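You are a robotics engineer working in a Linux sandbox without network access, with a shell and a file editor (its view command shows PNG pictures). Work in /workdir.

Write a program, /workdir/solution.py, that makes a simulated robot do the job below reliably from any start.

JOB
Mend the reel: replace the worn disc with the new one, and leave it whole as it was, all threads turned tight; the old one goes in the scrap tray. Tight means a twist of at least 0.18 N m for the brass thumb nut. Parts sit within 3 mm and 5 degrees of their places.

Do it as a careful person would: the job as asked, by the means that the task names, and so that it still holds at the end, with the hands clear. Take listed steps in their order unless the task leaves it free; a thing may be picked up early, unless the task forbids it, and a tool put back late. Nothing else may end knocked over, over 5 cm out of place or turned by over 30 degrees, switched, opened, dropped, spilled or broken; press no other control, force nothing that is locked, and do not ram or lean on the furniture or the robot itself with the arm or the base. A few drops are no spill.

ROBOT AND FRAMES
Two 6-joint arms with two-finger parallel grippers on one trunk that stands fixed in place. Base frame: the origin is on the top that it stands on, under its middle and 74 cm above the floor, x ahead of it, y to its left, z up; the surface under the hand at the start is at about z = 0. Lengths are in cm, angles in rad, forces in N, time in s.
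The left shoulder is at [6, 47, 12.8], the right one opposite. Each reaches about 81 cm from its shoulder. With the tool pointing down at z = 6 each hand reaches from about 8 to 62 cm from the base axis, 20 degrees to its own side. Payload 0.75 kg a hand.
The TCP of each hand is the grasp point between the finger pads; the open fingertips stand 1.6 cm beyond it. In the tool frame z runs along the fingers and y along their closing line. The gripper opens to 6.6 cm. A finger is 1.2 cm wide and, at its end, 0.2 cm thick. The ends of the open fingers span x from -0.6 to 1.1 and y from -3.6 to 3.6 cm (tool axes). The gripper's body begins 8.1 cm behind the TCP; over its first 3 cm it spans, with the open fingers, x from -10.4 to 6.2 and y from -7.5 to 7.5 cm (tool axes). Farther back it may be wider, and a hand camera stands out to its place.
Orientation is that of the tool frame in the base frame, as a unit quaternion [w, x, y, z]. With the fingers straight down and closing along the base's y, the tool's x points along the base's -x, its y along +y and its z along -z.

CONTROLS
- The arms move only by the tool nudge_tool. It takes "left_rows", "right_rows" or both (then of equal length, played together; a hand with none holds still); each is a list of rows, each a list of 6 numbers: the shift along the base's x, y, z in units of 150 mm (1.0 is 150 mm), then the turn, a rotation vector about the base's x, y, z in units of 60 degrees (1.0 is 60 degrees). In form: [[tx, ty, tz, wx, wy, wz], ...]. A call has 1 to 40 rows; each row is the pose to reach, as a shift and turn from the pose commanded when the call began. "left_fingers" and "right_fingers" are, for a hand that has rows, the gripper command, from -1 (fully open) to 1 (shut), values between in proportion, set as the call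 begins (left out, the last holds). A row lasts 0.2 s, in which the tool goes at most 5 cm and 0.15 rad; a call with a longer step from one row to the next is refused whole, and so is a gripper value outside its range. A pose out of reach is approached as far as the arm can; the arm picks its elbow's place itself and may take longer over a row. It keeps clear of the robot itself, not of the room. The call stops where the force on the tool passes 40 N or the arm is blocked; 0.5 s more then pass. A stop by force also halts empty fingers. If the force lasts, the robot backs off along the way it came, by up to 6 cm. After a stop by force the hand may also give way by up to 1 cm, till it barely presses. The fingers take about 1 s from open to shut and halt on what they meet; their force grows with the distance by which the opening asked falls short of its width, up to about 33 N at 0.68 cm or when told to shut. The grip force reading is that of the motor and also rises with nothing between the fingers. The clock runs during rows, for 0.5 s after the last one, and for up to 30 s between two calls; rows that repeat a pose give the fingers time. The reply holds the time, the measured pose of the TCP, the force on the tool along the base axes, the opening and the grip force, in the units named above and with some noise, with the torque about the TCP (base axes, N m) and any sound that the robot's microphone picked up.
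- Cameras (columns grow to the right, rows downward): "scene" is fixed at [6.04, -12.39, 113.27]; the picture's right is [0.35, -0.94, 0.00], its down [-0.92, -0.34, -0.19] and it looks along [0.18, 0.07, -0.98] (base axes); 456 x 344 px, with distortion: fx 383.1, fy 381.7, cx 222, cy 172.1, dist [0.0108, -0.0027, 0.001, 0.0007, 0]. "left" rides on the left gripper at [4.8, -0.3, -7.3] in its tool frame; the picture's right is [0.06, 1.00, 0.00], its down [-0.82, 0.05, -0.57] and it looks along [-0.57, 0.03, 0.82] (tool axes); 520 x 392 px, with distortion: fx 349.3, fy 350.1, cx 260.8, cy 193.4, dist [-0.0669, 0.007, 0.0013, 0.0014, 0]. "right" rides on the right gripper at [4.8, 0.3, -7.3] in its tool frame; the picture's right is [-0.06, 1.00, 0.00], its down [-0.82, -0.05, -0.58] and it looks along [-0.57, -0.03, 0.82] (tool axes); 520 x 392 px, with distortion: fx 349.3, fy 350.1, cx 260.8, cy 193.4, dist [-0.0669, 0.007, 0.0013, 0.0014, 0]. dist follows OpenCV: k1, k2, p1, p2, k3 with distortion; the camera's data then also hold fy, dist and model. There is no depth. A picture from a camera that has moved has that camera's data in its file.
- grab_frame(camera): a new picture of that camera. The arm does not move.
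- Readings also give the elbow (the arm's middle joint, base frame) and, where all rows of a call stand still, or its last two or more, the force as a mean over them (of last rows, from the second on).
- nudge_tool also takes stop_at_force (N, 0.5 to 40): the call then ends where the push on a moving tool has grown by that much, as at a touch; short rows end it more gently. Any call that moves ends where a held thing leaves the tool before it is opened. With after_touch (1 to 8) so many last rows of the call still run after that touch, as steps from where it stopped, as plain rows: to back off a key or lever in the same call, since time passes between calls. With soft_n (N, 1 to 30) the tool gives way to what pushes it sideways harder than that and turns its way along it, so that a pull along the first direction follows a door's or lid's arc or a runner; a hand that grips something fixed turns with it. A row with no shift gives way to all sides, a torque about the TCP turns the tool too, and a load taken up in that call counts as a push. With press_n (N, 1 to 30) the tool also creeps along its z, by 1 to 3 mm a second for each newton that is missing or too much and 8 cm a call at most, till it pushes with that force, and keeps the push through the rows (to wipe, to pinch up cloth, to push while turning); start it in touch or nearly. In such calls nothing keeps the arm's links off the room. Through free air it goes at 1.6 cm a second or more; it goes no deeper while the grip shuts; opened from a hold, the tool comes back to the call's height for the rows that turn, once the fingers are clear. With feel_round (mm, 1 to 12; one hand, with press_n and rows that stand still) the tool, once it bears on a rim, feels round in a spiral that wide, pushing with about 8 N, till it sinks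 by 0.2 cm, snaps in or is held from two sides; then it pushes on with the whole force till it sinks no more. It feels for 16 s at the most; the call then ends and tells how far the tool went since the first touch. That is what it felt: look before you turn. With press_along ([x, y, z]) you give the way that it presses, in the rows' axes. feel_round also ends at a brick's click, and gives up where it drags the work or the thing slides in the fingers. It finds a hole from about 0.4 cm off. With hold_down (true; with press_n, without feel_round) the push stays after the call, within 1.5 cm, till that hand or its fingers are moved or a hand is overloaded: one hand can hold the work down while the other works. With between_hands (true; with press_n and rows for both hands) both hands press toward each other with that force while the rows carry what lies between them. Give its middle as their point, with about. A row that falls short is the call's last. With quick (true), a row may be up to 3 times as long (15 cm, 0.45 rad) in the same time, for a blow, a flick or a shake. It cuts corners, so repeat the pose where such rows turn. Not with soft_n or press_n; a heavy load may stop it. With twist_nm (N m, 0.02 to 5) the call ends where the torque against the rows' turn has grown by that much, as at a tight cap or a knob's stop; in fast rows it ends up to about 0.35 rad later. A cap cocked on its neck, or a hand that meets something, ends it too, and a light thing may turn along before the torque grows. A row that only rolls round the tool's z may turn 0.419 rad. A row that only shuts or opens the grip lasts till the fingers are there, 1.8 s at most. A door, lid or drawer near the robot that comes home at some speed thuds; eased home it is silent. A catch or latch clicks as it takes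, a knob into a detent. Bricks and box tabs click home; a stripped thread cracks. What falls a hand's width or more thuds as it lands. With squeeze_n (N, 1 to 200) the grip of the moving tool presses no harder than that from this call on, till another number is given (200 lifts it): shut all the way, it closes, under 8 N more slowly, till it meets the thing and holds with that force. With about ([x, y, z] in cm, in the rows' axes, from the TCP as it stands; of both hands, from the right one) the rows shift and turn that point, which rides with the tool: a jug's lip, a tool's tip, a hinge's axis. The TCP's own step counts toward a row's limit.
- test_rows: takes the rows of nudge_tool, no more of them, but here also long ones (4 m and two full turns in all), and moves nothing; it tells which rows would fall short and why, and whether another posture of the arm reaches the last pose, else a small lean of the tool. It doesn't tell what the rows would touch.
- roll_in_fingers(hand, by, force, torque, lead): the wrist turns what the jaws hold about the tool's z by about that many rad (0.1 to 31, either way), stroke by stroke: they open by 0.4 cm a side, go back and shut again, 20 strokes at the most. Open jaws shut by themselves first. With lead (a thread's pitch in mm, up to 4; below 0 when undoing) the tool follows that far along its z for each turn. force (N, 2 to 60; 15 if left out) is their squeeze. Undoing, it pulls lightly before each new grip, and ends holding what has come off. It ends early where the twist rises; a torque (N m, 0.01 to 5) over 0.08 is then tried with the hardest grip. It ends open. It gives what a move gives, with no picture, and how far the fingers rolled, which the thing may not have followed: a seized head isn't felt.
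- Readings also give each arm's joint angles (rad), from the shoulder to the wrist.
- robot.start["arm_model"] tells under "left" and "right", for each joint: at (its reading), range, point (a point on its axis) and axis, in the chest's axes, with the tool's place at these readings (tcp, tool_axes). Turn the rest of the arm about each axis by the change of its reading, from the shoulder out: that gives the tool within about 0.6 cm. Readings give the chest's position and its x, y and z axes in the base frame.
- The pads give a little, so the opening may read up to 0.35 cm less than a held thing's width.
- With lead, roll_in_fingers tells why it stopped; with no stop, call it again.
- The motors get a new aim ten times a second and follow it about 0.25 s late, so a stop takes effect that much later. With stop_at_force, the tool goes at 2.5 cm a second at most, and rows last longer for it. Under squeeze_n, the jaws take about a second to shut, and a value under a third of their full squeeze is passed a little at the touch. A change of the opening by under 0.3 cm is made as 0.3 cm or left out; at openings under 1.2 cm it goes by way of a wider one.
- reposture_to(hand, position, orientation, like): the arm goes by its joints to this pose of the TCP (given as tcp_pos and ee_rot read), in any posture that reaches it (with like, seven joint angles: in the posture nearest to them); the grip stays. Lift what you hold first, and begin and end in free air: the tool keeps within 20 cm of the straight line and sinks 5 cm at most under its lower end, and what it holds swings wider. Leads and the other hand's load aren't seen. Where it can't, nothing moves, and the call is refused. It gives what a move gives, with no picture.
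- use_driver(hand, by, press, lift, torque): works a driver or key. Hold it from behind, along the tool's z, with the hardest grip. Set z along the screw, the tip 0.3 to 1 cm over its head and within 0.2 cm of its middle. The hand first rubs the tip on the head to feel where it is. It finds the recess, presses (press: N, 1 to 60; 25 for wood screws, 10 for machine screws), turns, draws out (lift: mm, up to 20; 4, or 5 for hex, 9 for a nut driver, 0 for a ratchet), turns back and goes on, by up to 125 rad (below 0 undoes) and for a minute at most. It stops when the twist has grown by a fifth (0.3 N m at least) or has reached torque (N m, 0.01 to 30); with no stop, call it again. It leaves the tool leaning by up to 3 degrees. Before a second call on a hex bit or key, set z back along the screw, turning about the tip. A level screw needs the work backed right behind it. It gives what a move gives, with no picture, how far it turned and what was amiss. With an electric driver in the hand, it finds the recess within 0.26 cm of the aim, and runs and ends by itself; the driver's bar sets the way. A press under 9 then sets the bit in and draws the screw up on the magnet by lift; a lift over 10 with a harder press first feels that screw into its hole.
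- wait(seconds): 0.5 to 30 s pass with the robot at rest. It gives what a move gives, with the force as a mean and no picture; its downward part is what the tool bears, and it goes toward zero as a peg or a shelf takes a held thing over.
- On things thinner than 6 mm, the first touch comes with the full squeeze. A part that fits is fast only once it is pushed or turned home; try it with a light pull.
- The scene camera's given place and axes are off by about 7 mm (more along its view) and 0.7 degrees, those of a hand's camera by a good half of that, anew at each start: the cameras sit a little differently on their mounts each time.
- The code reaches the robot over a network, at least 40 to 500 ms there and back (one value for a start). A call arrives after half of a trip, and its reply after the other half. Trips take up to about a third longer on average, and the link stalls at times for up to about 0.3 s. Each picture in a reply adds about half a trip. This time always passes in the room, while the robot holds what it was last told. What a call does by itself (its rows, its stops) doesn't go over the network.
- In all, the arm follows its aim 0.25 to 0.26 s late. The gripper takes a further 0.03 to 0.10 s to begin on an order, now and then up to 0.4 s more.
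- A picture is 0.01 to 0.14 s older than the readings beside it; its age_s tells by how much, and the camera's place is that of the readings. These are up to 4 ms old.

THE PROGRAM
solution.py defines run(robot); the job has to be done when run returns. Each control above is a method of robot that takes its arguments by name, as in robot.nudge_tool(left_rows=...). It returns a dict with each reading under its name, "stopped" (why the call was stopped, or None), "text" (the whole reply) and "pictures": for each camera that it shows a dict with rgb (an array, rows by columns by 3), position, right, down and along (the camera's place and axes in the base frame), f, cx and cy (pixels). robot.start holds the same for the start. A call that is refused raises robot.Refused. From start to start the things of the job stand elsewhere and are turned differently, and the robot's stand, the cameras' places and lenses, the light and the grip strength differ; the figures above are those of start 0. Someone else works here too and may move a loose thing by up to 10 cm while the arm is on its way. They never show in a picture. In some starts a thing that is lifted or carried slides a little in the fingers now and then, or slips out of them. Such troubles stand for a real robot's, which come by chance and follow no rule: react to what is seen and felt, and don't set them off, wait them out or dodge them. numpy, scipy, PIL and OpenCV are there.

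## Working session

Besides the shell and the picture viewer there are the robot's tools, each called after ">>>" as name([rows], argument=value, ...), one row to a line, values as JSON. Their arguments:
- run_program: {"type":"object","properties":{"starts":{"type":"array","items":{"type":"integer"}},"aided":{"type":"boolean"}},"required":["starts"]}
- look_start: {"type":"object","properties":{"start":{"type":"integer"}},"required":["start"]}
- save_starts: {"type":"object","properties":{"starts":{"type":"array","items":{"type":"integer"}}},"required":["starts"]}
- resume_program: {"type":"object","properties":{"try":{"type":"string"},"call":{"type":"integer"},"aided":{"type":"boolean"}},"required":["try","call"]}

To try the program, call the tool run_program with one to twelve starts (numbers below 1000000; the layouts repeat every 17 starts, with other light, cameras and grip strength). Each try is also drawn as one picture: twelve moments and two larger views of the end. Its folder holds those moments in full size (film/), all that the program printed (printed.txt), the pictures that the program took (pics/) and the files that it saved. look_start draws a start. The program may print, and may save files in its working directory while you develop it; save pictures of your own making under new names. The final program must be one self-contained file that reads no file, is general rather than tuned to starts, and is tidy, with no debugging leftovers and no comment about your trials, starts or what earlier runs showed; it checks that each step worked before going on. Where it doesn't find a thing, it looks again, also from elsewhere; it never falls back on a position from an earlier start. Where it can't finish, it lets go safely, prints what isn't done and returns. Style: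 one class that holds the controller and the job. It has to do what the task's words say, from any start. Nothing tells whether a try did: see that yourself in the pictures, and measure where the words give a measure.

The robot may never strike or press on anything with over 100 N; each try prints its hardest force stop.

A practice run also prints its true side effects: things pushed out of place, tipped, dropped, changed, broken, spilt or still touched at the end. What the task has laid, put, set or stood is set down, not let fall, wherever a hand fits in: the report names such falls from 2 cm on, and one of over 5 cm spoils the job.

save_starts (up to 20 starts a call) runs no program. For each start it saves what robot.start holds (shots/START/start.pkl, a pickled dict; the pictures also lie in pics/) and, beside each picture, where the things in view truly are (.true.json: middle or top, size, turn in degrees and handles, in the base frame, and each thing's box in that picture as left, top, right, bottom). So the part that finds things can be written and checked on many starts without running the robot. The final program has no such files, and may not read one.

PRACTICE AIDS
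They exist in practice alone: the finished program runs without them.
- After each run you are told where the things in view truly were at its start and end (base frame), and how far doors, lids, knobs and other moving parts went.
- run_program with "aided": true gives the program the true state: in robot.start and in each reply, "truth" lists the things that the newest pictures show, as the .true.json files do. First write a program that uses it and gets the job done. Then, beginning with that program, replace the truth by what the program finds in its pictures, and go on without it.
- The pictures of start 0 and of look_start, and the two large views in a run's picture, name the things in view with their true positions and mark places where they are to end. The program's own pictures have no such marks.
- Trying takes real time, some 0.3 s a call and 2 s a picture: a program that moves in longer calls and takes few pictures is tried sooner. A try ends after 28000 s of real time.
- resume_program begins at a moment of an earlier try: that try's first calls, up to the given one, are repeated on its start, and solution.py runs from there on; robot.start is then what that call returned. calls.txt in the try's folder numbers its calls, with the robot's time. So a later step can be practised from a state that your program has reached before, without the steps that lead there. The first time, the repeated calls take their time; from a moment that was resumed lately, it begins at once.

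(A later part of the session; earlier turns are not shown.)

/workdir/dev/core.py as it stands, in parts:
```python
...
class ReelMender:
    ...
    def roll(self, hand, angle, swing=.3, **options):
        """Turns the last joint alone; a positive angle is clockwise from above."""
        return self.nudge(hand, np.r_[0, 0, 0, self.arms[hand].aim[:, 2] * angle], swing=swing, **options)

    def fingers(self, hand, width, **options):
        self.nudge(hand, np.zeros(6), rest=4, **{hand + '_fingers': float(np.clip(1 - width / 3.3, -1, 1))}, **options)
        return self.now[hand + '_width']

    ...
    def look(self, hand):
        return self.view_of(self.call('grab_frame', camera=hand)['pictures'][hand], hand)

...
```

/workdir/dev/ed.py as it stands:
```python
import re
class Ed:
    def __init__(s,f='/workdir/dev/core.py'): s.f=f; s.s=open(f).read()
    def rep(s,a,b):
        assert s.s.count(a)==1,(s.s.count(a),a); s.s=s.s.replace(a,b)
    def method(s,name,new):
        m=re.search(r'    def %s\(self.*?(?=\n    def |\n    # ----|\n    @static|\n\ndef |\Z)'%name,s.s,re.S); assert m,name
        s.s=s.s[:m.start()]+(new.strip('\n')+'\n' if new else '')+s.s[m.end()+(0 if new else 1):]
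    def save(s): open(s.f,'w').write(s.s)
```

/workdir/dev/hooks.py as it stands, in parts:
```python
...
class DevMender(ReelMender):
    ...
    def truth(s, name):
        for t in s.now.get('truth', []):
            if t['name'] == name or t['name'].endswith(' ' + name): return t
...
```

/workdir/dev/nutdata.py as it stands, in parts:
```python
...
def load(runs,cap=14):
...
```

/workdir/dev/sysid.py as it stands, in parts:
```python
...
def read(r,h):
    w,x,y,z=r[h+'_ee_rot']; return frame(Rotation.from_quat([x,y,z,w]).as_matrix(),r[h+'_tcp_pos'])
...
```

>>> run_program(starts=[321,322,323,324,325,326,327,328,329,330,331,332])

```text
start 321: the program ran to its end; ended at 701 s after 448 calls; force stops 0; side effects: none; picture: runs/035_start321/film.png
truly, at the start (base frame, cm): new disc middle [28.2, -0.8, 2.7], turned -94.0 degrees; walnut spool middle [23.0, -32.0, 6.1], turned -90.0 degrees; brass thumb nut middle [23.0, -32.0, 8.9], turned -90.0 degrees; scrap top [21.5, -12.8, 0.4], turned 161.0 degrees; reel leaflet middle [55.0, -34.9, 13.3], turned -70.0 degrees; scrap tray middle [21.5, -12.8, 1.4], turned 161.0 degrees; spares block middle [28.2, -0.8, 1.6], turned -94.0 degrees
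truly, at the end (base frame, cm): walnut spool middle [23.0, -32.0, 6.1], turned -89.0 degrees; brass thumb nut middle [23.0, -32.0, 8.9], turned -54.0 degrees; worn disc middle [21.2, -12.7, 0.9], turned -55.0 degrees; scrap top [21.5, -12.8, 0.4], turned 161.0 degrees; scrap tray middle [21.5, -12.8, 1.4], turned 161.0 degrees; reel leaflet middle [55.0, -34.9, 13.3], turned -70.0 degrees
The reel is mended.

start 322: the program ran to its end; ended at 972 s after 522 calls; force stops 0; side effects: none; picture: runs/035_start322/film.png
truly, at the start (base frame, cm): new disc middle [15.7, 0.5, 2.7], turned -55.0 degrees; walnut spool middle [13.0, -22.0, 6.1], turned -90.0 degrees; brass thumb nut middle [13.0, -22.0, 8.9], turned -90.0 degrees; scrap top [-0.2, 23.0, 0.4], turned -111.0 degrees; reel leaflet middle [33.5, -36.9, 13.3], turned -98.0 degrees; spool of line middle [56.5, 45.0, 3.0], turned 0.0 degrees; reel grease can middle [58.5, 55.0, 2.5], turned -14.0 degrees; spool of line middle [58.5, -67.0, 3.0], turned 14.0 degrees
truly, at the end (base frame, cm): new disc middle [13.0, -22.0, 4.3], turned -56.0 degrees; walnut spool middle [12.9, -22.1, 6.1], turned -89.0 degrees; brass thumb nut middle [13.0, -22.0, 8.9], turned -99.0 degrees; worn disc middle [0.0, 22.6, 0.9], turned -110.0 degrees; scrap top [-0.4, 22.5, 0.4], turned -111.0 degrees; reel leaflet middle [33.5, -36.9, 13.3], turned -98.0 degrees; scrap tray middle [-0.4, 22.5, 1.4], turned -111.0 degrees
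The reel is mended.

start 323: the program ran to its end; ended at 1176 s after 795 calls; force stops 0; side effects: none; picture: runs/035_start323/film.png
truly, at the start (base frame, cm): new disc middle [19.9, 4.8, 2.7], turned -99.0 degrees; walnut spool middle [28.0, -17.0, 6.1], turned -90.0 degrees; brass thumb nut middle [28.0, -17.0, 8.9], turned -90.0 degrees; scrap top [19.7, 27.4, 0.4], turned -63.0 degrees; spares block middle [19.9, 4.8, 1.6], turned -99.0 degrees; scrap tray middle [19.7, 27.4, 1.4], turned -63.0 degrees; reel leaflet middle [63.9, -28.1, 13.3], turned -88.0 degrees
truly, at the end (base frame, cm): walnut spool middle [27.9, -17.0, 6.1], turned -90.0 degrees; brass thumb nut middle [28.0, -17.0, 8.9], turned 90.0 degrees; worn disc middle [19.6, 27.9, 0.9], turned -60.0 degrees; scrap top [19.5, 27.8, 0.4], turned -63.0 degrees; scrap tray middle [19.5, 27.8, 1.4], turned -63.0 degrees; spares block middle [19.9, 4.7, 1.6], turned -99.0 degrees
Setback: the nut slipped out of the fingers
Setback: the nut slipped out of the fingers
Setback: the spool slipped out of the fingers
Setback: the worn disc was not where it had been
The reel is mended.

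start 324: the program ran to its end; ended at 884 s after 552 calls; force stops 0; side effects: none; picture: runs/035_start324/film.png
truly, at the start (base frame, cm): new disc middle [10.8, 6.0, 2.7], turned -91.0 degrees; walnut spool middle [8.0, -22.0, 6.1], turned -90.0 degrees; brass thumb nut middle [8.0, -22.0, 8.9], turned -90.0 degrees; scrap top [3.6, 24.2, 0.4], turned -121.0 degrees; reel leaflet middle [41.8, -36.3, 13.3], turned -74.0 degrees; spool of line middle [51.5, 45.0, 3.0], turned 0.0 degrees; reel grease can middle [53.5, 55.0, 2.5], turned -14.0 degrees
truly, at the end (base frame, cm): new disc middle [8.0, -22.0, 4.3], turned -93.0 degrees; walnut spool middle [8.0, -22.1, 6.1], turned -92.0 degrees; brass thumb nut middle [8.0, -22.0, 8.9], turned -112.0 degrees; worn disc middle [3.8, 23.9, 0.9], turned -122.0 degrees; scrap top [3.3, 23.7, 0.4], turned -121.0 degrees; reel leaflet middle [41.8, -36.3, 13.3], turned -74.0 degrees; scrap tray middle [3.3, 23.7, 1.4], turned -121.0 degrees; spares block middle [10.8, 6.0, 1.6], turned -91.0 degrees; spool of line middle [51.5, 45.0, 3.0], turned 0.0 degrees
The reel is mended.

start 325: the program ran to its end; ended at 1051 s after 520 calls; force stops 0; side effects: none; picture: runs/035_start325/film.png
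truly, at the start (base frame, cm): new disc middle [26.7, -1.9, 2.7], turned -108.0 degrees; walnut spool middle [23.0, -32.0, 6.1], turned -90.0 degrees; brass thumb nut middle [23.0, -32.0, 8.9], turned -90.0 degrees; scrap top [17.7, 14.1, 0.4], turned -112.0 degrees; reel leaflet middle [57.4, -36.4, 13.3], turned -71.0 degrees; reel grease can middle [68.5, 45.0, 2.5], turned -14.0 degrees; spool of line middle [66.5, 35.0, 3.0], turned 0.0 degrees
truly, at the end (base frame, cm): new disc middle [22.9, -32.0, 4.3], turned -98.0 degrees; walnut spool middle [23.0, -32.0, 6.1], turned -90.0 degrees; brass thumb nut middle [23.0, -32.0, 8.9], turned -72.0 degrees; worn disc middle [17.0, 13.7, 0.9], turned -128.0 degrees; scrap top [17.5, 13.7, 0.4], turned -112.0 degrees; scrap tray middle [17.5, 13.7, 1.4], turned -112.0 degrees; reel leaflet middle [57.4, -36.4, 13.3], turned -71.0 degrees; spares block middle [26.7, -2.0, 1.6], turned -108.0 degrees
Setback: the worn disc slipped out of the fingers
Setback: the nut slipped out of the fingers
The reel is mended.

start 326: the program ran to its end; ended at 873 s after 533 calls; force stops 0; side effects: none; picture: runs/035_start326/film.png
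truly, at the start (base frame, cm): new disc middle [19.2, 4.4, 2.7], turned -98.0 degrees; walnut spool middle [13.0, -22.0, 6.1], turned -90.0 degrees; brass thumb nut middle [13.0, -22.0, 8.9], turned -90.0 degrees; scrap top [2.7, 24.8, 0.4], turned -93.0 degrees; reel leaflet middle [36.6, -34.7, 13.3], turned -100.0 degrees; spool of line middle [56.5, 45.0, 3.0], turned 0.0 degrees; reel grease can middle [58.5, 55.0, 2.5], turned -14.0 degrees; spool of line middle [58.5, -67.0, 3.0], turned 14.0 degrees
truly, at the end (base frame, cm): walnut spool middle [12.9, -22.0, 6.1], turned -90.0 degrees; brass thumb nut middle [13.0, -22.0, 8.9], turned -96.0 degrees; worn disc middle [2.8, 24.4, 0.9], turned -93.0 degrees; scrap top [2.7, 24.2, 0.4], turned -93.0 degrees; reel leaflet middle [36.6, -34.7, 13.3], turned -100.0 degrees; scrap tray middle [2.7, 24.2, 1.4], turned -93.0 degrees; spares block middle [19.2, 4.1, 1.6], turned -98.0 degrees
Setback: the spool was not where it had been
The reel is mended.

start 327: the program ran to its end; ended at 928 s after 533 calls; force stops 0; side effects: none; picture: runs/035_start327/film.png
truly, at the start (base frame, cm): new disc middle [12.8, -1.2, 2.7], turned -60.0 degrees; walnut spool middle [13.0, -27.0, 6.1], turned -90.0 degrees; brass thumb nut middle [13.0, -27.0, 8.9], turned -90.0 degrees; scrap top [1.5, 18.1, 0.4], turned -116.0 degrees; reel leaflet middle [34.5, -49.0, 13.3], turned -89.0 degrees; spool of line middle [56.5, 40.0, 3.0], turned 0.0 degrees; reel grease can middle [58.5, 50.0, 2.5], turned -14.0 degrees
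truly, at the end (base frame, cm): new disc middle [13.0, -26.9, 4.3], turned -58.0 degrees; walnut spool middle [12.9, -27.0, 6.1], turned -88.0 degrees; brass thumb nut middle [13.0, -27.0, 8.9], turned -88.0 degrees; worn disc middle [1.4, 17.9, 0.9], turned -117.0 degrees; scrap top [1.2, 17.6, 0.4], turned -116.0 degrees; reel leaflet middle [34.5, -49.0, 13.3], turned -89.0 degrees; scrap tray middle [1.2, 17.6, 1.4], turned -116.0 degrees
The reel is mended.

start 328: the program ran to its end; ended at 758 s after 441 calls; force stops 0; side effects: none; picture: runs/035_start328/film.png
truly, at the start (base frame, cm): new disc middle [36.0, -5.0, 2.7], turned -76.0 degrees; walnut spool middle [28.0, -37.0, 6.1], turned -90.0 degrees; brass thumb nut middle [28.0, -37.0, 8.9], turned -90.0 degrees; scrap top [32.9, -17.6, 0.4], turned 18.0 degrees; scrap tray middle [32.9, -17.6, 1.4], turned 18.0 degrees
truly, at the end (base frame, cm): new disc middle [27.9, -37.0, 4.3], turned -75.0 degrees; walnut spool middle [28.0, -37.0, 6.1], turned -90.0 degrees; brass thumb nut middle [28.0, -37.0, 8.9], turned -53.0 degrees; worn disc middle [32.9, -17.6, 0.9], turned -124.0 degrees; scrap top [32.9, -17.6, 0.4], turned 18.0 degrees; scrap tray middle [32.9, -17.6, 1.4], turned 18.0 degrees; spares block middle [36.0, -5.0, 1.6], turned -76.0 degrees
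The reel is mended.

start 329: the program ran to its end; ended at 865 s after 507 calls; force stops 0; side effects: none; picture: runs/035_start329/film.png
truly, at the start (base frame, cm): new disc middle [36.2, -4.8, 2.7], turned -91.0 degrees; walnut spool middle [28.0, -27.0, 6.1], turned -90.0 degrees; brass thumb nut middle [28.0, -27.0, 8.9], turned -90.0 degrees; scrap top [21.7, 21.6, 0.4], turned -117.0 degrees; reel leaflet middle [51.6, -40.6, 13.3], turned -87.0 degrees; spool of line middle [71.5, 40.0, 3.0], turned 0.0 degrees; scrap tray middle [21.7, 21.6, 1.4], turned -117.0 degrees; reel grease can middle [73.5, 50.0, 2.5], turned -14.0 degrees
truly, at the end (base frame, cm): new disc middle [27.9, -27.0, 4.3], turned -91.0 degrees; walnut spool middle [27.9, -27.0, 6.1], turned -91.0 degrees; brass thumb nut middle [28.0, -27.0, 8.9], turned -61.0 degrees; worn disc middle [22.1, 22.3, 0.9], turned -120.0 degrees; scrap top [21.7, 21.6, 0.4], turned -117.0 degrees; scrap tray middle [21.7, 21.6, 1.4], turned -117.0 degrees; reel leaflet middle [51.6, -40.6, 13.3], turned -87.0 degrees
The reel is mended.

start 330: the program ran to its end; ended at 761 s after 478 calls; force stops 0; side effects: none; picture: runs/035_start330/film.png
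truly, at the start (base frame, cm): new disc middle [12.0, -10.9, 2.7], turned -123.0 degrees; walnut spool middle [23.0, -32.0, 6.1], turned -90.0 degrees; brass thumb nut middle [23.0, -32.0, 8.9], turned -90.0 degrees; scrap top [28.1, -15.2, 0.4], turned -115.0 degrees; reel leaflet middle [51.6, -39.2, 13.3], turned -78.0 degrees; reel grease can middle [68.5, 45.0, 2.5], turned -14.0 degrees; spool of line middle [66.5, 35.0, 3.0], turned 0.0 degrees; scrap tray middle [28.1, -15.2, 1.4], turned -115.0 degrees
truly, at the end (base frame, cm): walnut spool middle [23.0, -32.1, 6.1], turned -91.0 degrees; brass thumb nut middle [23.0, -32.0, 8.9], turned -79.0 degrees; worn disc middle [28.3, -14.7, 0.9], turned -108.0 degrees; scrap top [28.2, -14.9, 0.4], turned -115.0 degrees; scrap tray middle [28.2, -14.9, 1.4], turned -115.0 degrees; reel leaflet middle [51.6, -39.2, 13.3], turned -78.0 degrees; spares block middle [12.0, -10.9, 1.6], turned -123.0 degrees
Setback: the nut was not where it had been
The reel is mended.

start 331: the program ran to its end; ended at 853 s after 478 calls; force stops 0; side effects: none; picture: runs/035_start331/film.png
truly, at the start (base frame, cm): new disc middle [27.2, -1.1, 2.7], turned -104.0 degrees; walnut spool middle [28.0, -37.0, 6.1], turned -90.0 degrees; brass thumb nut middle [28.0, -37.0, 8.9], turned -90.0 degrees; scrap top [28.7, -18.6, 0.4], turned 8.0 degrees; reel leaflet middle [50.7, -57.3, 13.3], turned -88.0 degrees; scrap tray middle [28.7, -18.6, 1.4], turned 8.0 degrees; reel grease can middle [73.5, 40.0, 2.5], turned -14.0 degrees; spool of line middle [71.5, 30.0, 3.0], turned 0.0 degrees
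truly, at the end (base frame, cm): walnut spool middle [27.9, -37.0, 6.1], turned -90.0 degrees; brass thumb nut middle [28.0, -37.0, 8.9], turned -38.0 degrees; worn disc middle [28.4, -18.9, 0.9], turned -124.0 degrees; scrap top [28.5, -18.9, 0.4], turned 8.0 degrees; scrap tray middle [28.5, -18.9, 1.4], turned 8.0 degrees; reel leaflet middle [50.7, -57.3, 13.3], turned -88.0 degrees
The reel is mended.

start 332: the program ran to its end; ended at 1248 s after 707 calls; force stops 0; side effects: none; picture: runs/035_start332/film.png
truly, at the start (base frame, cm): new disc middle [10.8, 1.8, 2.7], turned -78.0 degrees; walnut spool middle [13.0, -27.0, 6.1], turned -90.0 degrees; brass thumb nut middle [13.0, -27.0, 8.9], turned -90.0 degrees; scrap top [23.4, 16.7, 0.4], turned -126.0 degrees; reel leaflet middle [46.5, -38.5, 13.3], turned -80.0 degrees; spool of line middle [56.5, 40.0, 3.0], turned 0.0 degrees; reel grease can middle [58.5, 50.0, 2.5], turned -14.0 degrees
truly, at the end (base frame, cm): walnut spool middle [12.9, -27.1, 6.1], turned -91.0 degrees; brass thumb nut middle [13.0, -27.0, 8.9], turned -96.0 degrees; worn disc middle [24.1, 17.1, 0.9], turned -123.0 degrees; scrap top [23.3, 16.6, 0.4], turned -125.0 degrees; reel leaflet middle [46.5, -38.5, 13.3], turned -80.0 degrees; scrap tray middle [23.3, 16.6, 1.4], turned -125.0 degrees
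Setback: the nut slipped out of the fingers
Setback: the nut slipped out of the fingers
Setback: the nut slipped out of the fingers
The reel is mended.
```

```bash
cd /workdir && for d in runs/01[678]_* runs/02[1-58]_* runs/034_*; do s=${d##*start}; t=$(grep " tighten" $d/log.txt | tail -1 | awk '{print $3,$4,$NF}'); [ -n "$t" ] && echo "$((s%17)) ${d#runs/} $t slips:$(grep -c 'nut slipped' $d/log.txt)"; done | sort -n | awk '{printf "%s%s", ($1!=p? "\nL" $1 ": " : "  "), $5 ($6=="slips:0"?"":"*"); p=$1}'; echo; python - <<'E'
from PIL import Image, ImageDraw
import glob,json
fs=sorted(glob.glob('runs/035_start323/pics/*_right.png'),key=lambda f:int(f.split('/')[-1].split('_')[0]))[-24:]
im=Image.new('RGB',(260*6,196*4))
for i,f in enumerate(fs):
    t=Image.open(f).resize((260,196)); ImageDraw.Draw(t).text((3,3),f.split('/')[-1][:4],fill=(255,255,0)); im.paste(t,(260*(i%6),196*(i//6)))
im.save('/tmp/m.png')
E
tail -75 runs/035_start323/calls.txt | awk '{printf "%s:%s%s ", $1,$2,($4=="grab_frame"?"G":"")}'
```

```text
  0.35/-70
L1: 0.33/-106
L2: 0.41/-68  0.36/-51
L3: 0.39/-91  0.36/-90
L4: 0.35/-93  0.37/-99
L5: 0.42/-45
L6: 0.37/-69  0.27/-55
L7: 0.24/-79  0.34/-83  0.39/-77
L8: 0.38/-39  0.33/-58
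L9: 0.38/-83  0.35/-86  0.40/-95  0.32/-101
L10: 0.37/-69  0.39/-72*
L11: 0.35/-48  0.35/-49
L12: 0.33/-55  0.19/-60
L13: 0.36/-71  0.10/-58
L14: 0.37/-101  0.39/-36  0.37/-153*  0.43/-40
L15: 0.25/-57  0.39/-47
L16: 0.33/-95  0.34/-133
721:973.9 722:975.5 723:977.1 724:979.7 725:980.7 726:990.6 727:991.8 728:993.0 729:993.8 730:995.6 731:999.8 732:1001.4 733:1003.0 734:1004.5 735:1007.1 736:1016.3 737:1018.1 738:1022.3 739:1023.9 740:1025.5 741:1028.0 742:1038.0 743:1039.8 744:1044.0 745:1045.6 746:1047.2 747:1048.8 748:1051.3 749:1060.5 750:1062.3 751:1066.5 752:1068.1 753:1070.5 754:1080.1 755:1081.8 756:1086.0 757:1087.6 758:1090.2 759:1098.6 760:1100.4 761:1104.7 762:1106.3 763:1108.6 764:1117.5 765:1119.3 766:1123.5 767:1126.1 768:1130.0 769:1131.8 770:1132.7 771:1134.7 772:1136.7 773:1138.6 774:1140.6 775:1142.6 776:1144.2 777:1145.8 778:1147.4 779:1149.0 780:1151.0 781:1152.9 782:1154.9 783:1156.9 784:1158.7 785:1159.5 786:1160.3 787:1161.1 788:1161.8 789:1162.6 790:1164.6 791:1168.6 792:1170.2 793:1170.3G 794:1172.4 795:1175.6 grep: runs/021_start210/log.txt: No such file or directory
grep: runs/022_start210/log.txt: No such file or directory
```

View /tmp/m.png

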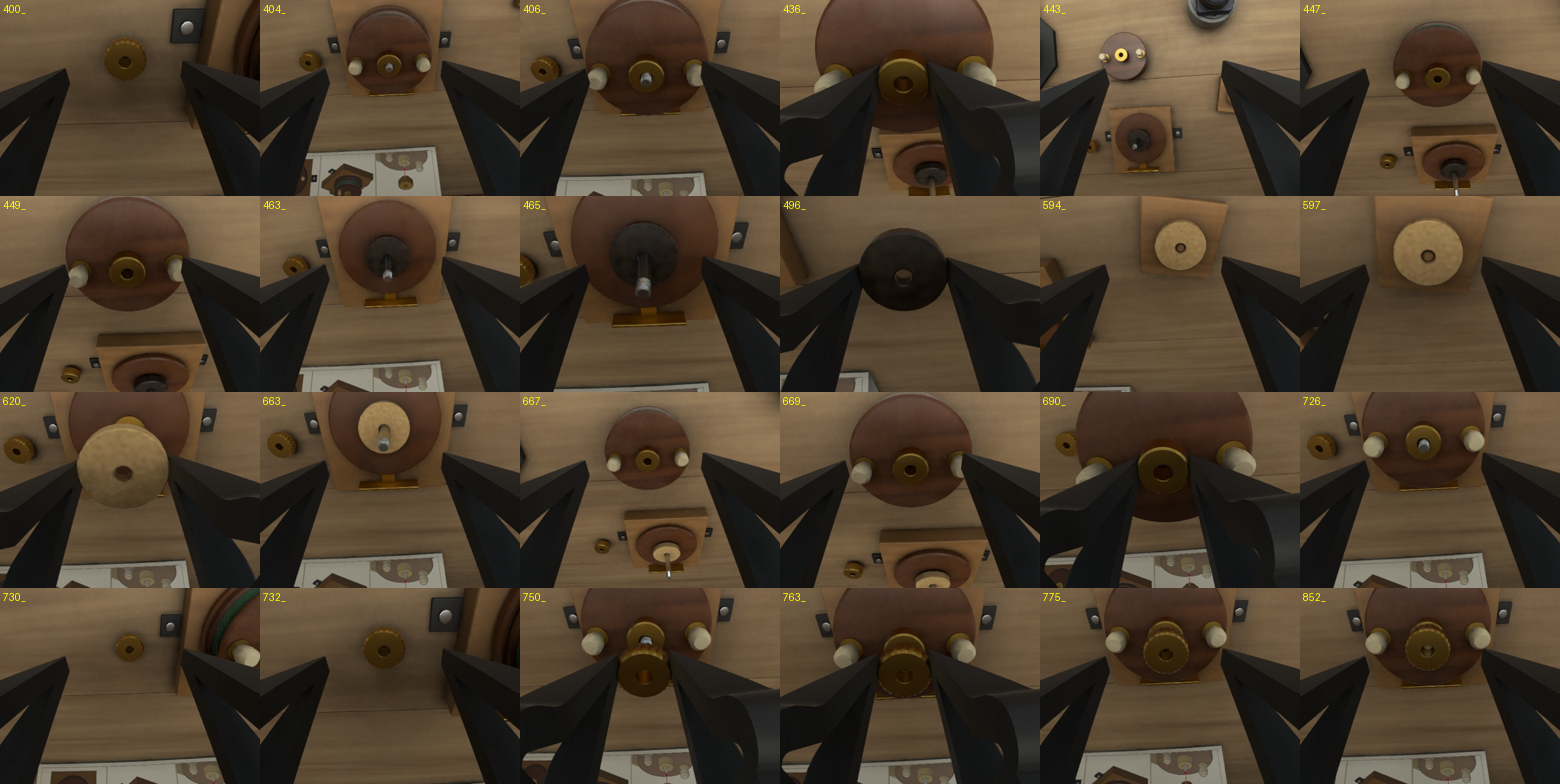

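```bash
cd /workdir/dev && cat > t.py <<'E'
from ed import Ed
e=Ed()
e.rep("            except (RuntimeError, self.robot.Refused) as error:\n                print('Setback:', error)\n                clear","            except (RuntimeError, ValueError, self.robot.Refused) as error:\n                print('Setback:', error)\n                clear")
e.rep("except (RuntimeError, LookupError, self.robot.Refused) as error:","except (RuntimeError, ValueError, LookupError, self.robot.Refused) as error:")
e.save()
E
python t.py; cat > e15.py <<'E'
def script(m):
    # resumed right after the last tightening step, fingers still shut on the nut
    for sense, count in ((-1, 24), ):
        out = []
        for _ in range(count):
            r = m.roll('right', sense * .03, rest=6); m.look('right'); t = m.truth('nut')
            out.append('%.2f/%s' % (r['right_wrist_torque'][2], t and t['yaw']))
        print(sense, 'w', m.now['right_width'], ' '.join(out))
    m.fingers('right', 4.2)
    print('free', ' '.join('%.2f' % m.roll('right', -.03, rest=6)['right_wrist_torque'][2] for _ in range(6)))
E
cd ..; cat dev/core.py dev/hooks.py dev/e15.py > solution.py
```

```text
(no output)
```

>>> resume_program(try="035_start323", call=783, aided=true)

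```text
start 323: the program ran to its end; ended at 1222 s after 55 calls; force stops 0; side effects: none; picture: runs/036_start323/film.png
truly, at the start (base frame, cm): new disc middle [19.9, 4.8, 2.7], turned -99.0 degrees; walnut spool middle [28.0, -17.0, 6.1], turned -90.0 degrees; brass thumb nut middle [28.0, -17.0, 8.9], turned -90.0 degrees; scrap top [19.7, 27.4, 0.4], turned -63.0 degrees; spares block middle [19.9, 4.8, 1.6], turned -99.0 degrees; scrap tray middle [19.7, 27.4, 1.4], turned -63.0 degrees; reel leaflet middle [63.9, -28.1, 13.3], turned -88.0 degrees
truly, at the end (base frame, cm): walnut spool middle [27.9, -17.0, 6.1], turned -90.0 degrees; brass thumb nut middle [28.0, -17.0, 8.9], turned 119.0 degrees; worn disc middle [19.6, 27.9, 0.9], turned -60.0 degrees; scrap top [19.5, 27.8, 0.4], turned -63.0 degrees; spares block middle [19.9, 4.7, 1.6], turned -99.0 degrees; scrap tray middle [19.5, 27.8, 1.4], turned -63.0 degrees; reel leaflet middle [63.9, -28.1, 13.3], turned -88.0 degrees
-1 w 2.85 -0.21/90.0 -0.19/90.0 -0.13/90.0 -0.17/90.0 -0.21/90.0 -0.22/90.0 -0.21/91.0 -0.29/91.0 -0.25/93.0 -0.19/95.0 -0.19/96.0 -0.11/98.0 -0.09/100.0 -0.07/101.0 -0.10/103.0 -0.12/105.0 -0.09/107.0 -0.09/108.0 -0.14/111.0 -0.09/112.0 -0.14/114.0 -0.09/115.0 -0.12/117.0 -0.13/119.0
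free -0.07 -0.02 -0.01 -0.05 -0.08 -0.12
```

```bash
cd /workdir && cp dev/core.py dev/core_v8.py && cp dev/core.py solution.py && python -c "import ast;ast.parse(open('solution.py').read())" && grep -n "open(\|log(\|pickle\|truth\|TODO" solution.py; awk 'length>132{print FNR": "length}' solution.py; wc -l solution.py
```

```text
308:        view = Data(lens=picture, rgb=rgb, tone=cv2.GaussianBlur(np.log(rgb + 25), (0, 0), .8), hand=hand,
1155 solution.py
```

>>> run_program(starts=[401,402,403,404,405,406,407,408,409,410,411,412])

```text
start 401: the program ran to its end; ended at 956 s after 631 calls; force stops 0; side effects: none; picture: runs/037_start401/film.png
truly, at the start (base frame, cm): new disc middle [29.2, 0.5, 2.7], turned -107.0 degrees; walnut spool middle [23.0, -22.0, 6.1], turned -90.0 degrees; brass thumb nut middle [23.0, -22.0, 8.9], turned -90.0 degrees; scrap top [9.6, 21.2, 0.4], turned -92.0 degrees; reel leaflet middle [52.5, -37.9, 13.3], turned -74.0 degrees; spool of line middle [66.5, 45.0, 3.0], turned 0.0 degrees; reel grease can middle [68.5, 55.0, 2.5], turned -14.0 degrees
truly, at the end (base frame, cm): walnut spool middle [22.9, -22.1, 6.1], turned -88.0 degrees; brass thumb nut middle [23.0, -22.0, 8.9], turned -93.0 degrees; worn disc middle [7.7, 20.8, 0.9], turned -81.0 degrees; scrap top [9.5, 20.6, 0.4], turned -92.0 degrees; scrap tray middle [9.5, 20.6, 1.4], turned -92.0 degrees; reel leaflet middle [52.5, -37.9, 13.3], turned -74.0 degrees
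The reel is mended.

start 402: the program ran to its end; ended at 936 s after 552 calls; force stops 0; side effects: none; picture: runs/037_start402/film.png
truly, at the start (base frame, cm): new disc middle [14.7, -14.4, 2.7], turned -124.0 degrees; walnut spool middle [28.0, -37.0, 6.1], turned -90.0 degrees; brass thumb nut middle [28.0, -37.0, 8.9], turned -90.0 degrees; scrap top [26.6, 11.8, 0.4], turned -82.0 degrees; reel leaflet middle [59.1, -35.2, 13.3], turned -100.0 degrees; spares block middle [14.7, -14.4, 1.6], turned -124.0 degrees
truly, at the end (base frame, cm): walnut spool middle [27.9, -37.1, 6.1], turned -91.0 degrees; brass thumb nut middle [28.0, -37.0, 8.9], turned -49.0 degrees; worn disc middle [27.0, 12.1, 0.9], turned -82.0 degrees; scrap top [26.6, 11.9, 0.4], turned -82.0 degrees; spares block middle [14.7, -14.5, 1.6], turned -124.0 degrees; scrap tray middle [26.6, 11.9, 1.4], turned -82.0 degrees
Setback: the spool was not where it had been
The reel is mended.

start 403: the program ran to its end; ended at 1177 s after 723 calls; force stops 0; side effects: none; picture: runs/037_start403/film.png
truly, at the start (base frame, cm): new disc middle [28.9, 9.5, 2.7], turned -94.0 degrees; walnut spool middle [28.0, -27.0, 6.1], turned -90.0 degrees; brass thumb nut middle [28.0, -27.0, 8.9], turned -90.0 degrees; scrap top [32.0, 22.2, 0.4], turned -112.0 degrees; spares block middle [28.9, 9.5, 1.6], turned -94.0 degrees; scrap tray middle [32.0, 22.2, 1.4], turned -112.0 degrees; reel leaflet middle [63.4, -32.4, 13.3], turned -93.0 degrees
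truly, at the end (base frame, cm): new disc middle [28.0, -27.0, 4.3], turned -93.0 degrees; walnut spool middle [28.0, -27.0, 6.1], turned -89.0 degrees; brass thumb nut middle [28.0, -27.0, 8.9], turned -91.0 degrees; worn disc middle [31.6, 21.6, 0.9], turned -114.0 degrees; scrap top [31.8, 21.9, 0.4], turned -112.0 degrees; scrap tray middle [31.8, 21.9, 1.4], turned -112.0 degrees; spares block middle [28.9, 9.5, 1.6], turned -94.0 degrees
Setback: the nut is not where it was put
The reel is mended.

start 404: the program ran to its end; ended at 769 s after 482 calls; force stops 0; side effects: none; picture: runs/037_start404/film.png
truly, at the start (base frame, cm): new disc middle [15.3, -5.2, 2.7], turned -125.0 degrees; walnut spool middle [28.0, -27.0, 6.1], turned -90.0 degrees; brass thumb nut middle [28.0, -27.0, 8.9], turned -90.0 degrees; scrap top [30.3, -8.6, 0.4], turned -48.0 degrees; reel leaflet middle [62.0, -37.1, 13.3], turned -110.0 degrees
truly, at the end (base frame, cm): walnut spool middle [27.9, -27.0, 6.1], turned -91.0 degrees; brass thumb nut middle [28.0, -27.0, 8.9], turned -51.0 degrees; worn disc middle [30.2, -8.3, 0.9], turned -55.0 degrees; scrap top [30.1, -8.3, 0.4], turned -48.0 degrees; scrap tray middle [30.1, -8.3, 1.4], turned -48.0 degrees; spares block middle [15.3, -5.3, 1.6], turned -125.0 degrees
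Setback: the spool was not where it had been
The reel is mended.

start 405: the program ran to its end; ended at 1127 s after 613 calls; force stops 0; side effects: none; picture: runs/037_start405/film.png
truly, at the start (base frame, cm): new disc middle [23.5, -14.4, 2.7], turned -96.0 degrees; walnut spool middle [28.0, -37.0, 6.1], turned -90.0 degrees; brass thumb nut middle [28.0, -37.0, 8.9], turned -90.0 degrees; scrap top [22.1, 11.6, 0.4], turned -74.0 degrees; reel leaflet middle [52.7, -41.0, 13.3], turned -103.0 degrees; spares block middle [23.5, -14.4, 1.6], turned -96.0 degrees; reel grease can middle [73.5, 40.0, 2.5], turned -14.0 degrees
truly, at the end (base frame, cm): walnut spool middle [27.9, -37.0, 6.1], turned -89.0 degrees; brass thumb nut middle [28.0, -37.0, 8.9], turned -45.0 degrees; worn disc middle [22.1, 11.1, 0.9], turned -69.0 degrees; scrap top [22.2, 11.1, 0.4], turned -74.0 degrees; spares block middle [23.5, -14.4, 1.6], turned -96.0 degrees; scrap tray middle [22.2, 11.1, 1.4], turned -74.0 degrees; reel leaflet middle [52.7, -41.0, 13.3], turned -103.0 degrees
The reel is mended.

start 406: the program ran to its end; ended at 1016 s after 569 calls; force stops 0; side effects: none; picture: runs/037_start406/film.png
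truly, at the start (base frame, cm): new disc middle [28.2, -0.8, 2.7], turned -94.0 degrees; walnut spool middle [23.0, -32.0, 6.1], turned -90.0 degrees; brass thumb nut middle [23.0, -32.0, 8.9], turned -90.0 degrees; scrap top [21.5, -12.8, 0.4], turned 161.0 degrees; reel leaflet middle [55.0, -34.9, 13.3], turned -70.0 degrees; scrap tray middle [21.5, -12.8, 1.4], turned 161.0 degrees; reel grease can middle [68.5, 45.0, 2.5], turned -14.0 degrees; spool of line middle [66.5, 35.0, 3.0], turned 0.0 degrees
truly, at the end (base frame, cm): walnut spool middle [23.0, -32.1, 6.1], turned -91.0 degrees; brass thumb nut middle [23.0, -32.0, 8.9], turned -58.0 degrees; worn disc middle [21.4, -12.9, 0.9], turned -67.0 degrees; scrap top [21.5, -12.8, 0.4], turned 161.0 degrees; scrap tray middle [21.5, -12.8, 1.4], turned 161.0 degrees; reel leaflet middle [55.0, -34.9, 13.3], turned -70.0 degrees
The reel is mended.

start 407: the program ran to its end; ended at 862 s after 531 calls; force stops 0; side effects: none; picture: runs/037_start407/film.png
truly, at the start (base frame, cm): new disc middle [15.7, 0.5, 2.7], turned -55.0 degrees; walnut spool middle [13.0, -22.0, 6.1], turned -90.0 degrees; brass thumb nut middle [13.0, -22.0, 8.9], turned -90.0 degrees; scrap top [-0.2, 23.0, 0.4], turned -111.0 degrees; reel leaflet middle [33.5, -36.9, 13.3], turned -98.0 degrees; spool of line middle [56.5, 45.0, 3.0], turned 0.0 degrees; reel grease can middle [58.5, 55.0, 2.5], turned -14.0 degrees; spool of line middle [58.5, -67.0, 3.0], turned 14.0 degrees
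truly, at the end (base frame, cm): new disc middle [13.0, -22.1, 4.3], turned -56.0 degrees; walnut spool middle [12.9, -22.1, 6.1], turned -89.0 degrees; brass thumb nut middle [13.0, -22.0, 8.9], turned -98.0 degrees; worn disc middle [0.0, 22.7, 0.9], turned -111.0 degrees; scrap top [-0.4, 22.5, 0.4], turned -111.0 degrees; reel leaflet middle [33.5, -36.9, 13.3], turned -98.0 degrees; scrap tray middle [-0.4, 22.5, 1.4], turned -111.0 degrees
The reel is mended.

start 408: the program ran to its end; ended at 868 s after 521 calls; force stops 0; side effects: none; picture: runs/037_start408/film.png
truly, at the start (base frame, cm): new disc middle [19.9, 4.8, 2.7], turned -99.0 degrees; walnut spool middle [28.0, -17.0, 6.1], turned -90.0 degrees; brass thumb nut middle [28.0, -17.0, 8.9], turned -90.0 degrees; scrap top [19.7, 27.4, 0.4], turned -63.0 degrees; spares block middle [19.9, 4.8, 1.6], turned -99.0 degrees; scrap tray middle [19.7, 27.4, 1.4], turned -63.0 degrees; reel leaflet middle [63.9, -28.1, 13.3], turned -88.0 degrees
truly, at the end (base frame, cm): walnut spool middle [27.9, -17.1, 6.1], turned -91.0 degrees; brass thumb nut middle [28.0, -17.0, 8.9], turned -80.0 degrees; worn disc middle [20.2, 27.6, 0.9], turned -64.0 degrees; scrap top [19.6, 27.6, 0.4], turned -63.0 degrees; scrap tray middle [19.6, 27.6, 1.4], turned -63.0 degrees; spares block middle [19.9, 4.6, 1.6], turned -99.0 degrees
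The reel is mended.

start 409: the program ran to its end; ended at 864 s after 518 calls; force stops 0; side effects: none; picture: runs/037_start409/film.png
truly, at the start (base frame, cm): new disc middle [10.8, 6.0, 2.7], turned -91.0 degrees; walnut spool middle [8.0, -22.0, 6.1], turned -90.0 degrees; brass thumb nut middle [8.0, -22.0, 8.9], turned -90.0 degrees; scrap top [3.6, 24.2, 0.4], turned -121.0 degrees; reel leaflet middle [41.8, -36.3, 13.3], turned -74.0 degrees; spool of line middle [51.5, 45.0, 3.0], turned 0.0 degrees; reel grease can middle [53.5, 55.0, 2.5], turned -14.0 degrees
truly, at the end (base frame, cm): new disc middle [8.0, -22.0, 4.3], turned -92.0 degrees; walnut spool middle [8.0, -22.1, 6.1], turned -92.0 degrees; brass thumb nut middle [8.0, -22.0, 8.9], turned -118.0 degrees; worn disc middle [4.1, 24.1, 0.9], turned -109.0 degrees; scrap top [3.6, 24.2, 0.4], turned -121.0 degrees; reel leaflet middle [41.8, -36.3, 13.3], turned -74.0 degrees; scrap tray middle [3.6, 24.2, 1.4], turned -121.0 degrees; spares block middle [10.7, 6.0, 1.6], turned -91.0 degrees
The reel is mended.

start 410: the program ran to its end; ended at 1218 s after 730 calls; force stops 0; side effects: none; picture: runs/037_start410/film.png
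truly, at the start (base frame, cm): new disc middle [26.7, -1.9, 2.7], turned -108.0 degrees; walnut spool middle [23.0, -32.0, 6.1], turned -90.0 degrees; brass thumb nut middle [23.0, -32.0, 8.9], turned -90.0 degrees; scrap top [17.7, 14.1, 0.4], turned -113.0 degrees; reel leaflet middle [57.4, -36.4, 13.3], turned -71.0 degrees
truly, at the end (base frame, cm): new disc middle [22.9, -32.0, 4.3], turned -107.0 degrees; walnut spool middle [22.9, -32.1, 6.1], turned -88.0 degrees; brass thumb nut middle [23.0, -32.0, 8.9], turned -124.0 degrees; worn disc middle [17.6, 13.7, 0.9], turned -13.0 degrees; scrap top [17.5, 13.8, 0.4], turned -112.0 degrees; scrap tray middle [17.5, 13.8, 1.4], turned -112.0 degrees; reel leaflet middle [57.4, -36.4, 13.3], turned -71.0 degrees; spares block middle [26.7, -1.9, 1.6], turned -108.0 degrees
Setback: the nut slipped out of the fingers
Setback: the worn disc was not where it had been
Setback: the fingers do not get down round the worn disc
Setback: the fingers do not get down round the worn disc
Setback: the fingers do not get down round the worn disc
The reel is mended.

start 411: the program ran to its end; ended at 807 s after 515 calls; force stops 0; side effects: none; picture: runs/037_start411/film.png
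truly, at the start (base frame, cm): new disc middle [19.2, 4.4, 2.7], turned -98.0 degrees; walnut spool middle [13.0, -22.0, 6.1], turned -90.0 degrees; brass thumb nut middle [13.0, -22.0, 8.9], turned -90.0 degrees; scrap top [2.7, 24.8, 0.4], turned -93.0 degrees; reel leaflet middle [36.6, -34.7, 13.3], turned -100.0 degrees; spool of line middle [56.5, 45.0, 3.0], turned 0.0 degrees; reel grease can middle [58.5, 55.0, 2.5], turned -14.0 degrees; spool of line middle [58.5, -67.0, 3.0], turned 14.0 degrees
truly, at the end (base frame, cm): walnut spool middle [13.0, -22.1, 6.1], turned -92.0 degrees; brass thumb nut middle [13.0, -22.0, 8.9], turned -84.0 degrees; worn disc middle [3.1, 24.4, 0.9], turned -95.0 degrees; scrap top [2.7, 24.2, 0.4], turned -93.0 degrees; reel leaflet middle [36.6, -34.7, 13.3], turned -100.0 degrees; scrap tray middle [2.7, 24.2, 1.4], turned -93.0 degrees; spares block middle [19.2, 4.1, 1.6], turned -98.0 degrees
The reel is mended.

start 412: the program ran to its end; ended at 1205 s after 696 calls; force stops 1, the hardest at 40 N; side effects: none; picture: runs/037_start412/film.png
truly, at the start (base frame, cm): new disc middle [12.8, -1.2, 2.7], turned -60.0 degrees; walnut spool middle [13.0, -27.0, 6.1], turned -90.0 degrees; brass thumb nut middle [13.0, -27.0, 8.9], turned -90.0 degrees; scrap top [1.5, 18.1, 0.4], turned -116.0 degrees; reel leaflet middle [34.5, -49.0, 13.3], turned -89.0 degrees; spool of line middle [56.5, 40.0, 3.0], turned 0.0 degrees; reel grease can middle [58.5, 50.0, 2.5], turned -14.0 degrees
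truly, at the end (base frame, cm): walnut spool middle [13.0, -27.1, 6.1], turned -90.0 degrees; brass thumb nut middle [13.0, -27.0, 8.9], turned -138.0 degrees; worn disc middle [1.4, 18.1, 0.9], turned -114.0 degrees; scrap top [1.3, 17.8, 0.4], turned -116.0 degrees; reel leaflet middle [38.3, -47.6, 13.3], turned -99.0 degrees; scrap tray middle [1.3, 17.8, 1.4], turned -116.0 degrees
Setback: the nut slipped out of the fingers
The reel is mended.
```

```bash
cd /workdir && cat > dev/sheet.py <<'E'
from PIL import Image, ImageDraw
import glob,sys
run,a,b=sys.argv[1],int(sys.argv[2]),int(sys.argv[3])
num=lambda f:int(f.split('/')[-1].split('_')[0])
fs=sorted(glob.glob(f'runs/{run}/pics/*t.png'),key=num)[a:b]
im=Image.new('RGB',(260*6,196*((len(fs)+5)//6)))
for i,f in enumerate(fs):
    t=Image.open(f).resize((260,196)); ImageDraw.Draw(t).text((3,3),f.split('/')[-1][:5],fill=(255,255,0)); im.paste(t,(260*(i%6),196*(i//6)))
im.save('/tmp/m.png')
E
for r in 412 403 410; do ls runs/037_start$r/pics/*t.png | wc -l; done
```

```text
61
60
67
```

View /workdir/runs/037_start412/film.png

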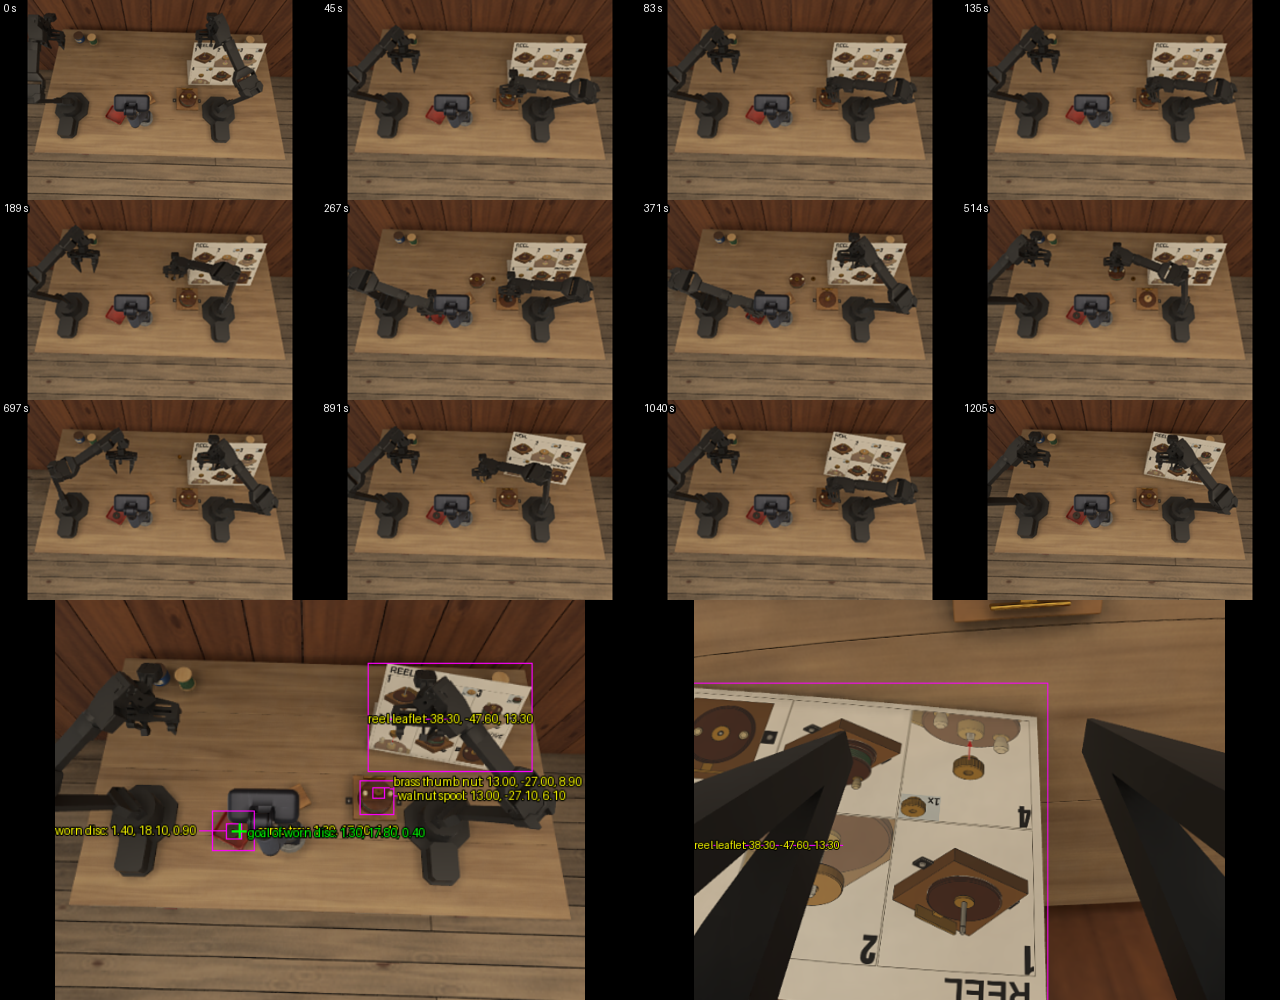

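```bash
cd /workdir && python dev/sheet.py 037_start412 37 55 && python - <<'E'
import glob,json
num=lambda f:int(f.split('/')[-1].split('_')[0])
for f in sorted(glob.glob('runs/037_start412/pics/*t.json'),key=num)[37:55]:
    j=json.load(open(f)); print(f.split('/')[-1][:5],j['position'],[round(v,2) for v in j['along']],end=' | ')
E
echo; awk '$2>690 && $2<900{printf "%s:%s%s ", $1,$2,($4=="grab_frame"?"G":"")}' runs/037_start412/calls.txt | cut -c1-900
```

```text
455_r [7.86, -26.81, 19.64] [0.56, -0.02, -0.83] | 465_r [7.65, -26.99, 18.38] [0.55, -0.02, -0.83] | 478_r [7.33, -26.76, 18.27] [0.56, -0.02, -0.83] | 494_r [17.19, -29.37, 40.96] [0.04, -0.01, -1.0] | 497_r [17.25, -8.59, 40.33] [0.05, -0.02, -1.0] | 501_l [16.47, 10.46, 40.47] [0.11, 0.04, -0.99] | 503_l [16.32, 28.91, 40.81] [0.1, 0.04, -0.99] | 506_r [17.14, -35.71, 40.39] [0.25, -0.01, -0.97] | 511_r [45.75, -19.65, 19.66] [0.06, 0.12, -0.99] | 515_r [45.77, -21.59, 16.26] [0.09, 0.11, -0.99] | 519_r [46.05, -21.64, 22.92] [0.08, 0.1, -0.99] | 522_r [45.69, -21.48, 16.21] [0.08, 0.1, -0.99] | 569_r [18.52, -11.56, 20.71] [0.56, -0.02, -0.83] | 571_r [21.45, -10.92, 14.7] [0.56, -0.01, -0.83] | 575_r [18.63, -10.81, 20.76] [0.56, -0.02, -0.83] | 578_r [21.26, -10.93, 14.62] [0.55, -0.02, -0.83] | 620_r [18.51, -11.65, 20.27] [0.56, -0.02, -0.83] | 622_r [20.91, -10.99, 13.28] [0.56, -0.01, -0.83] | 
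450:693.9 451:696.9 452:697.0G 453:729.9 454:730.0G 455:762.1 456:762.2G 457:784.6 458:788.7 459:790.3 460:792.1 461:792.2G 462:795.1 463:796.8 464:798.4 465:798.5G 466:800.8 467:803.0 468:803.1G 469:806.5 470:808.1 471:808.3G 472:811.0 473:812.9 474:817.1 475:818.9 476:820.5 477:822.2 478:823.8 479:824.6 480:825.5 481:826.3 482:827.1 483:828.0 484:828.8 485:829.6 486:831.2 487:832.9 488:834.5 489:836.1 490:838.3 491:840.4 492:842.4 493:846.0 494:848.0 495:849.7 496:851.5 497:852.4 498:853.2 499:854.0 500:854.8 501:855.7 502:856.5 503:857.3 504:858.2 505:859.0 506:859.8 507:860.6 508:861.6 509:863.4 510:864.2 511:865.1 512:865.9 513:866.7 514:868.7 515:871.6 516:873.2 517:873.3G 518:876.5 519:876.6G 520:878.7 521:880.7 522:882.4 523:882.5G 524:885.5 525:887.1 526:887.2G 527:889.6 528:891.2 529:892.0 530:892.9 531:893.7 532:894.5 533:895.4 534:896.2 535:897.0 536:899.0 537:899.9 
```

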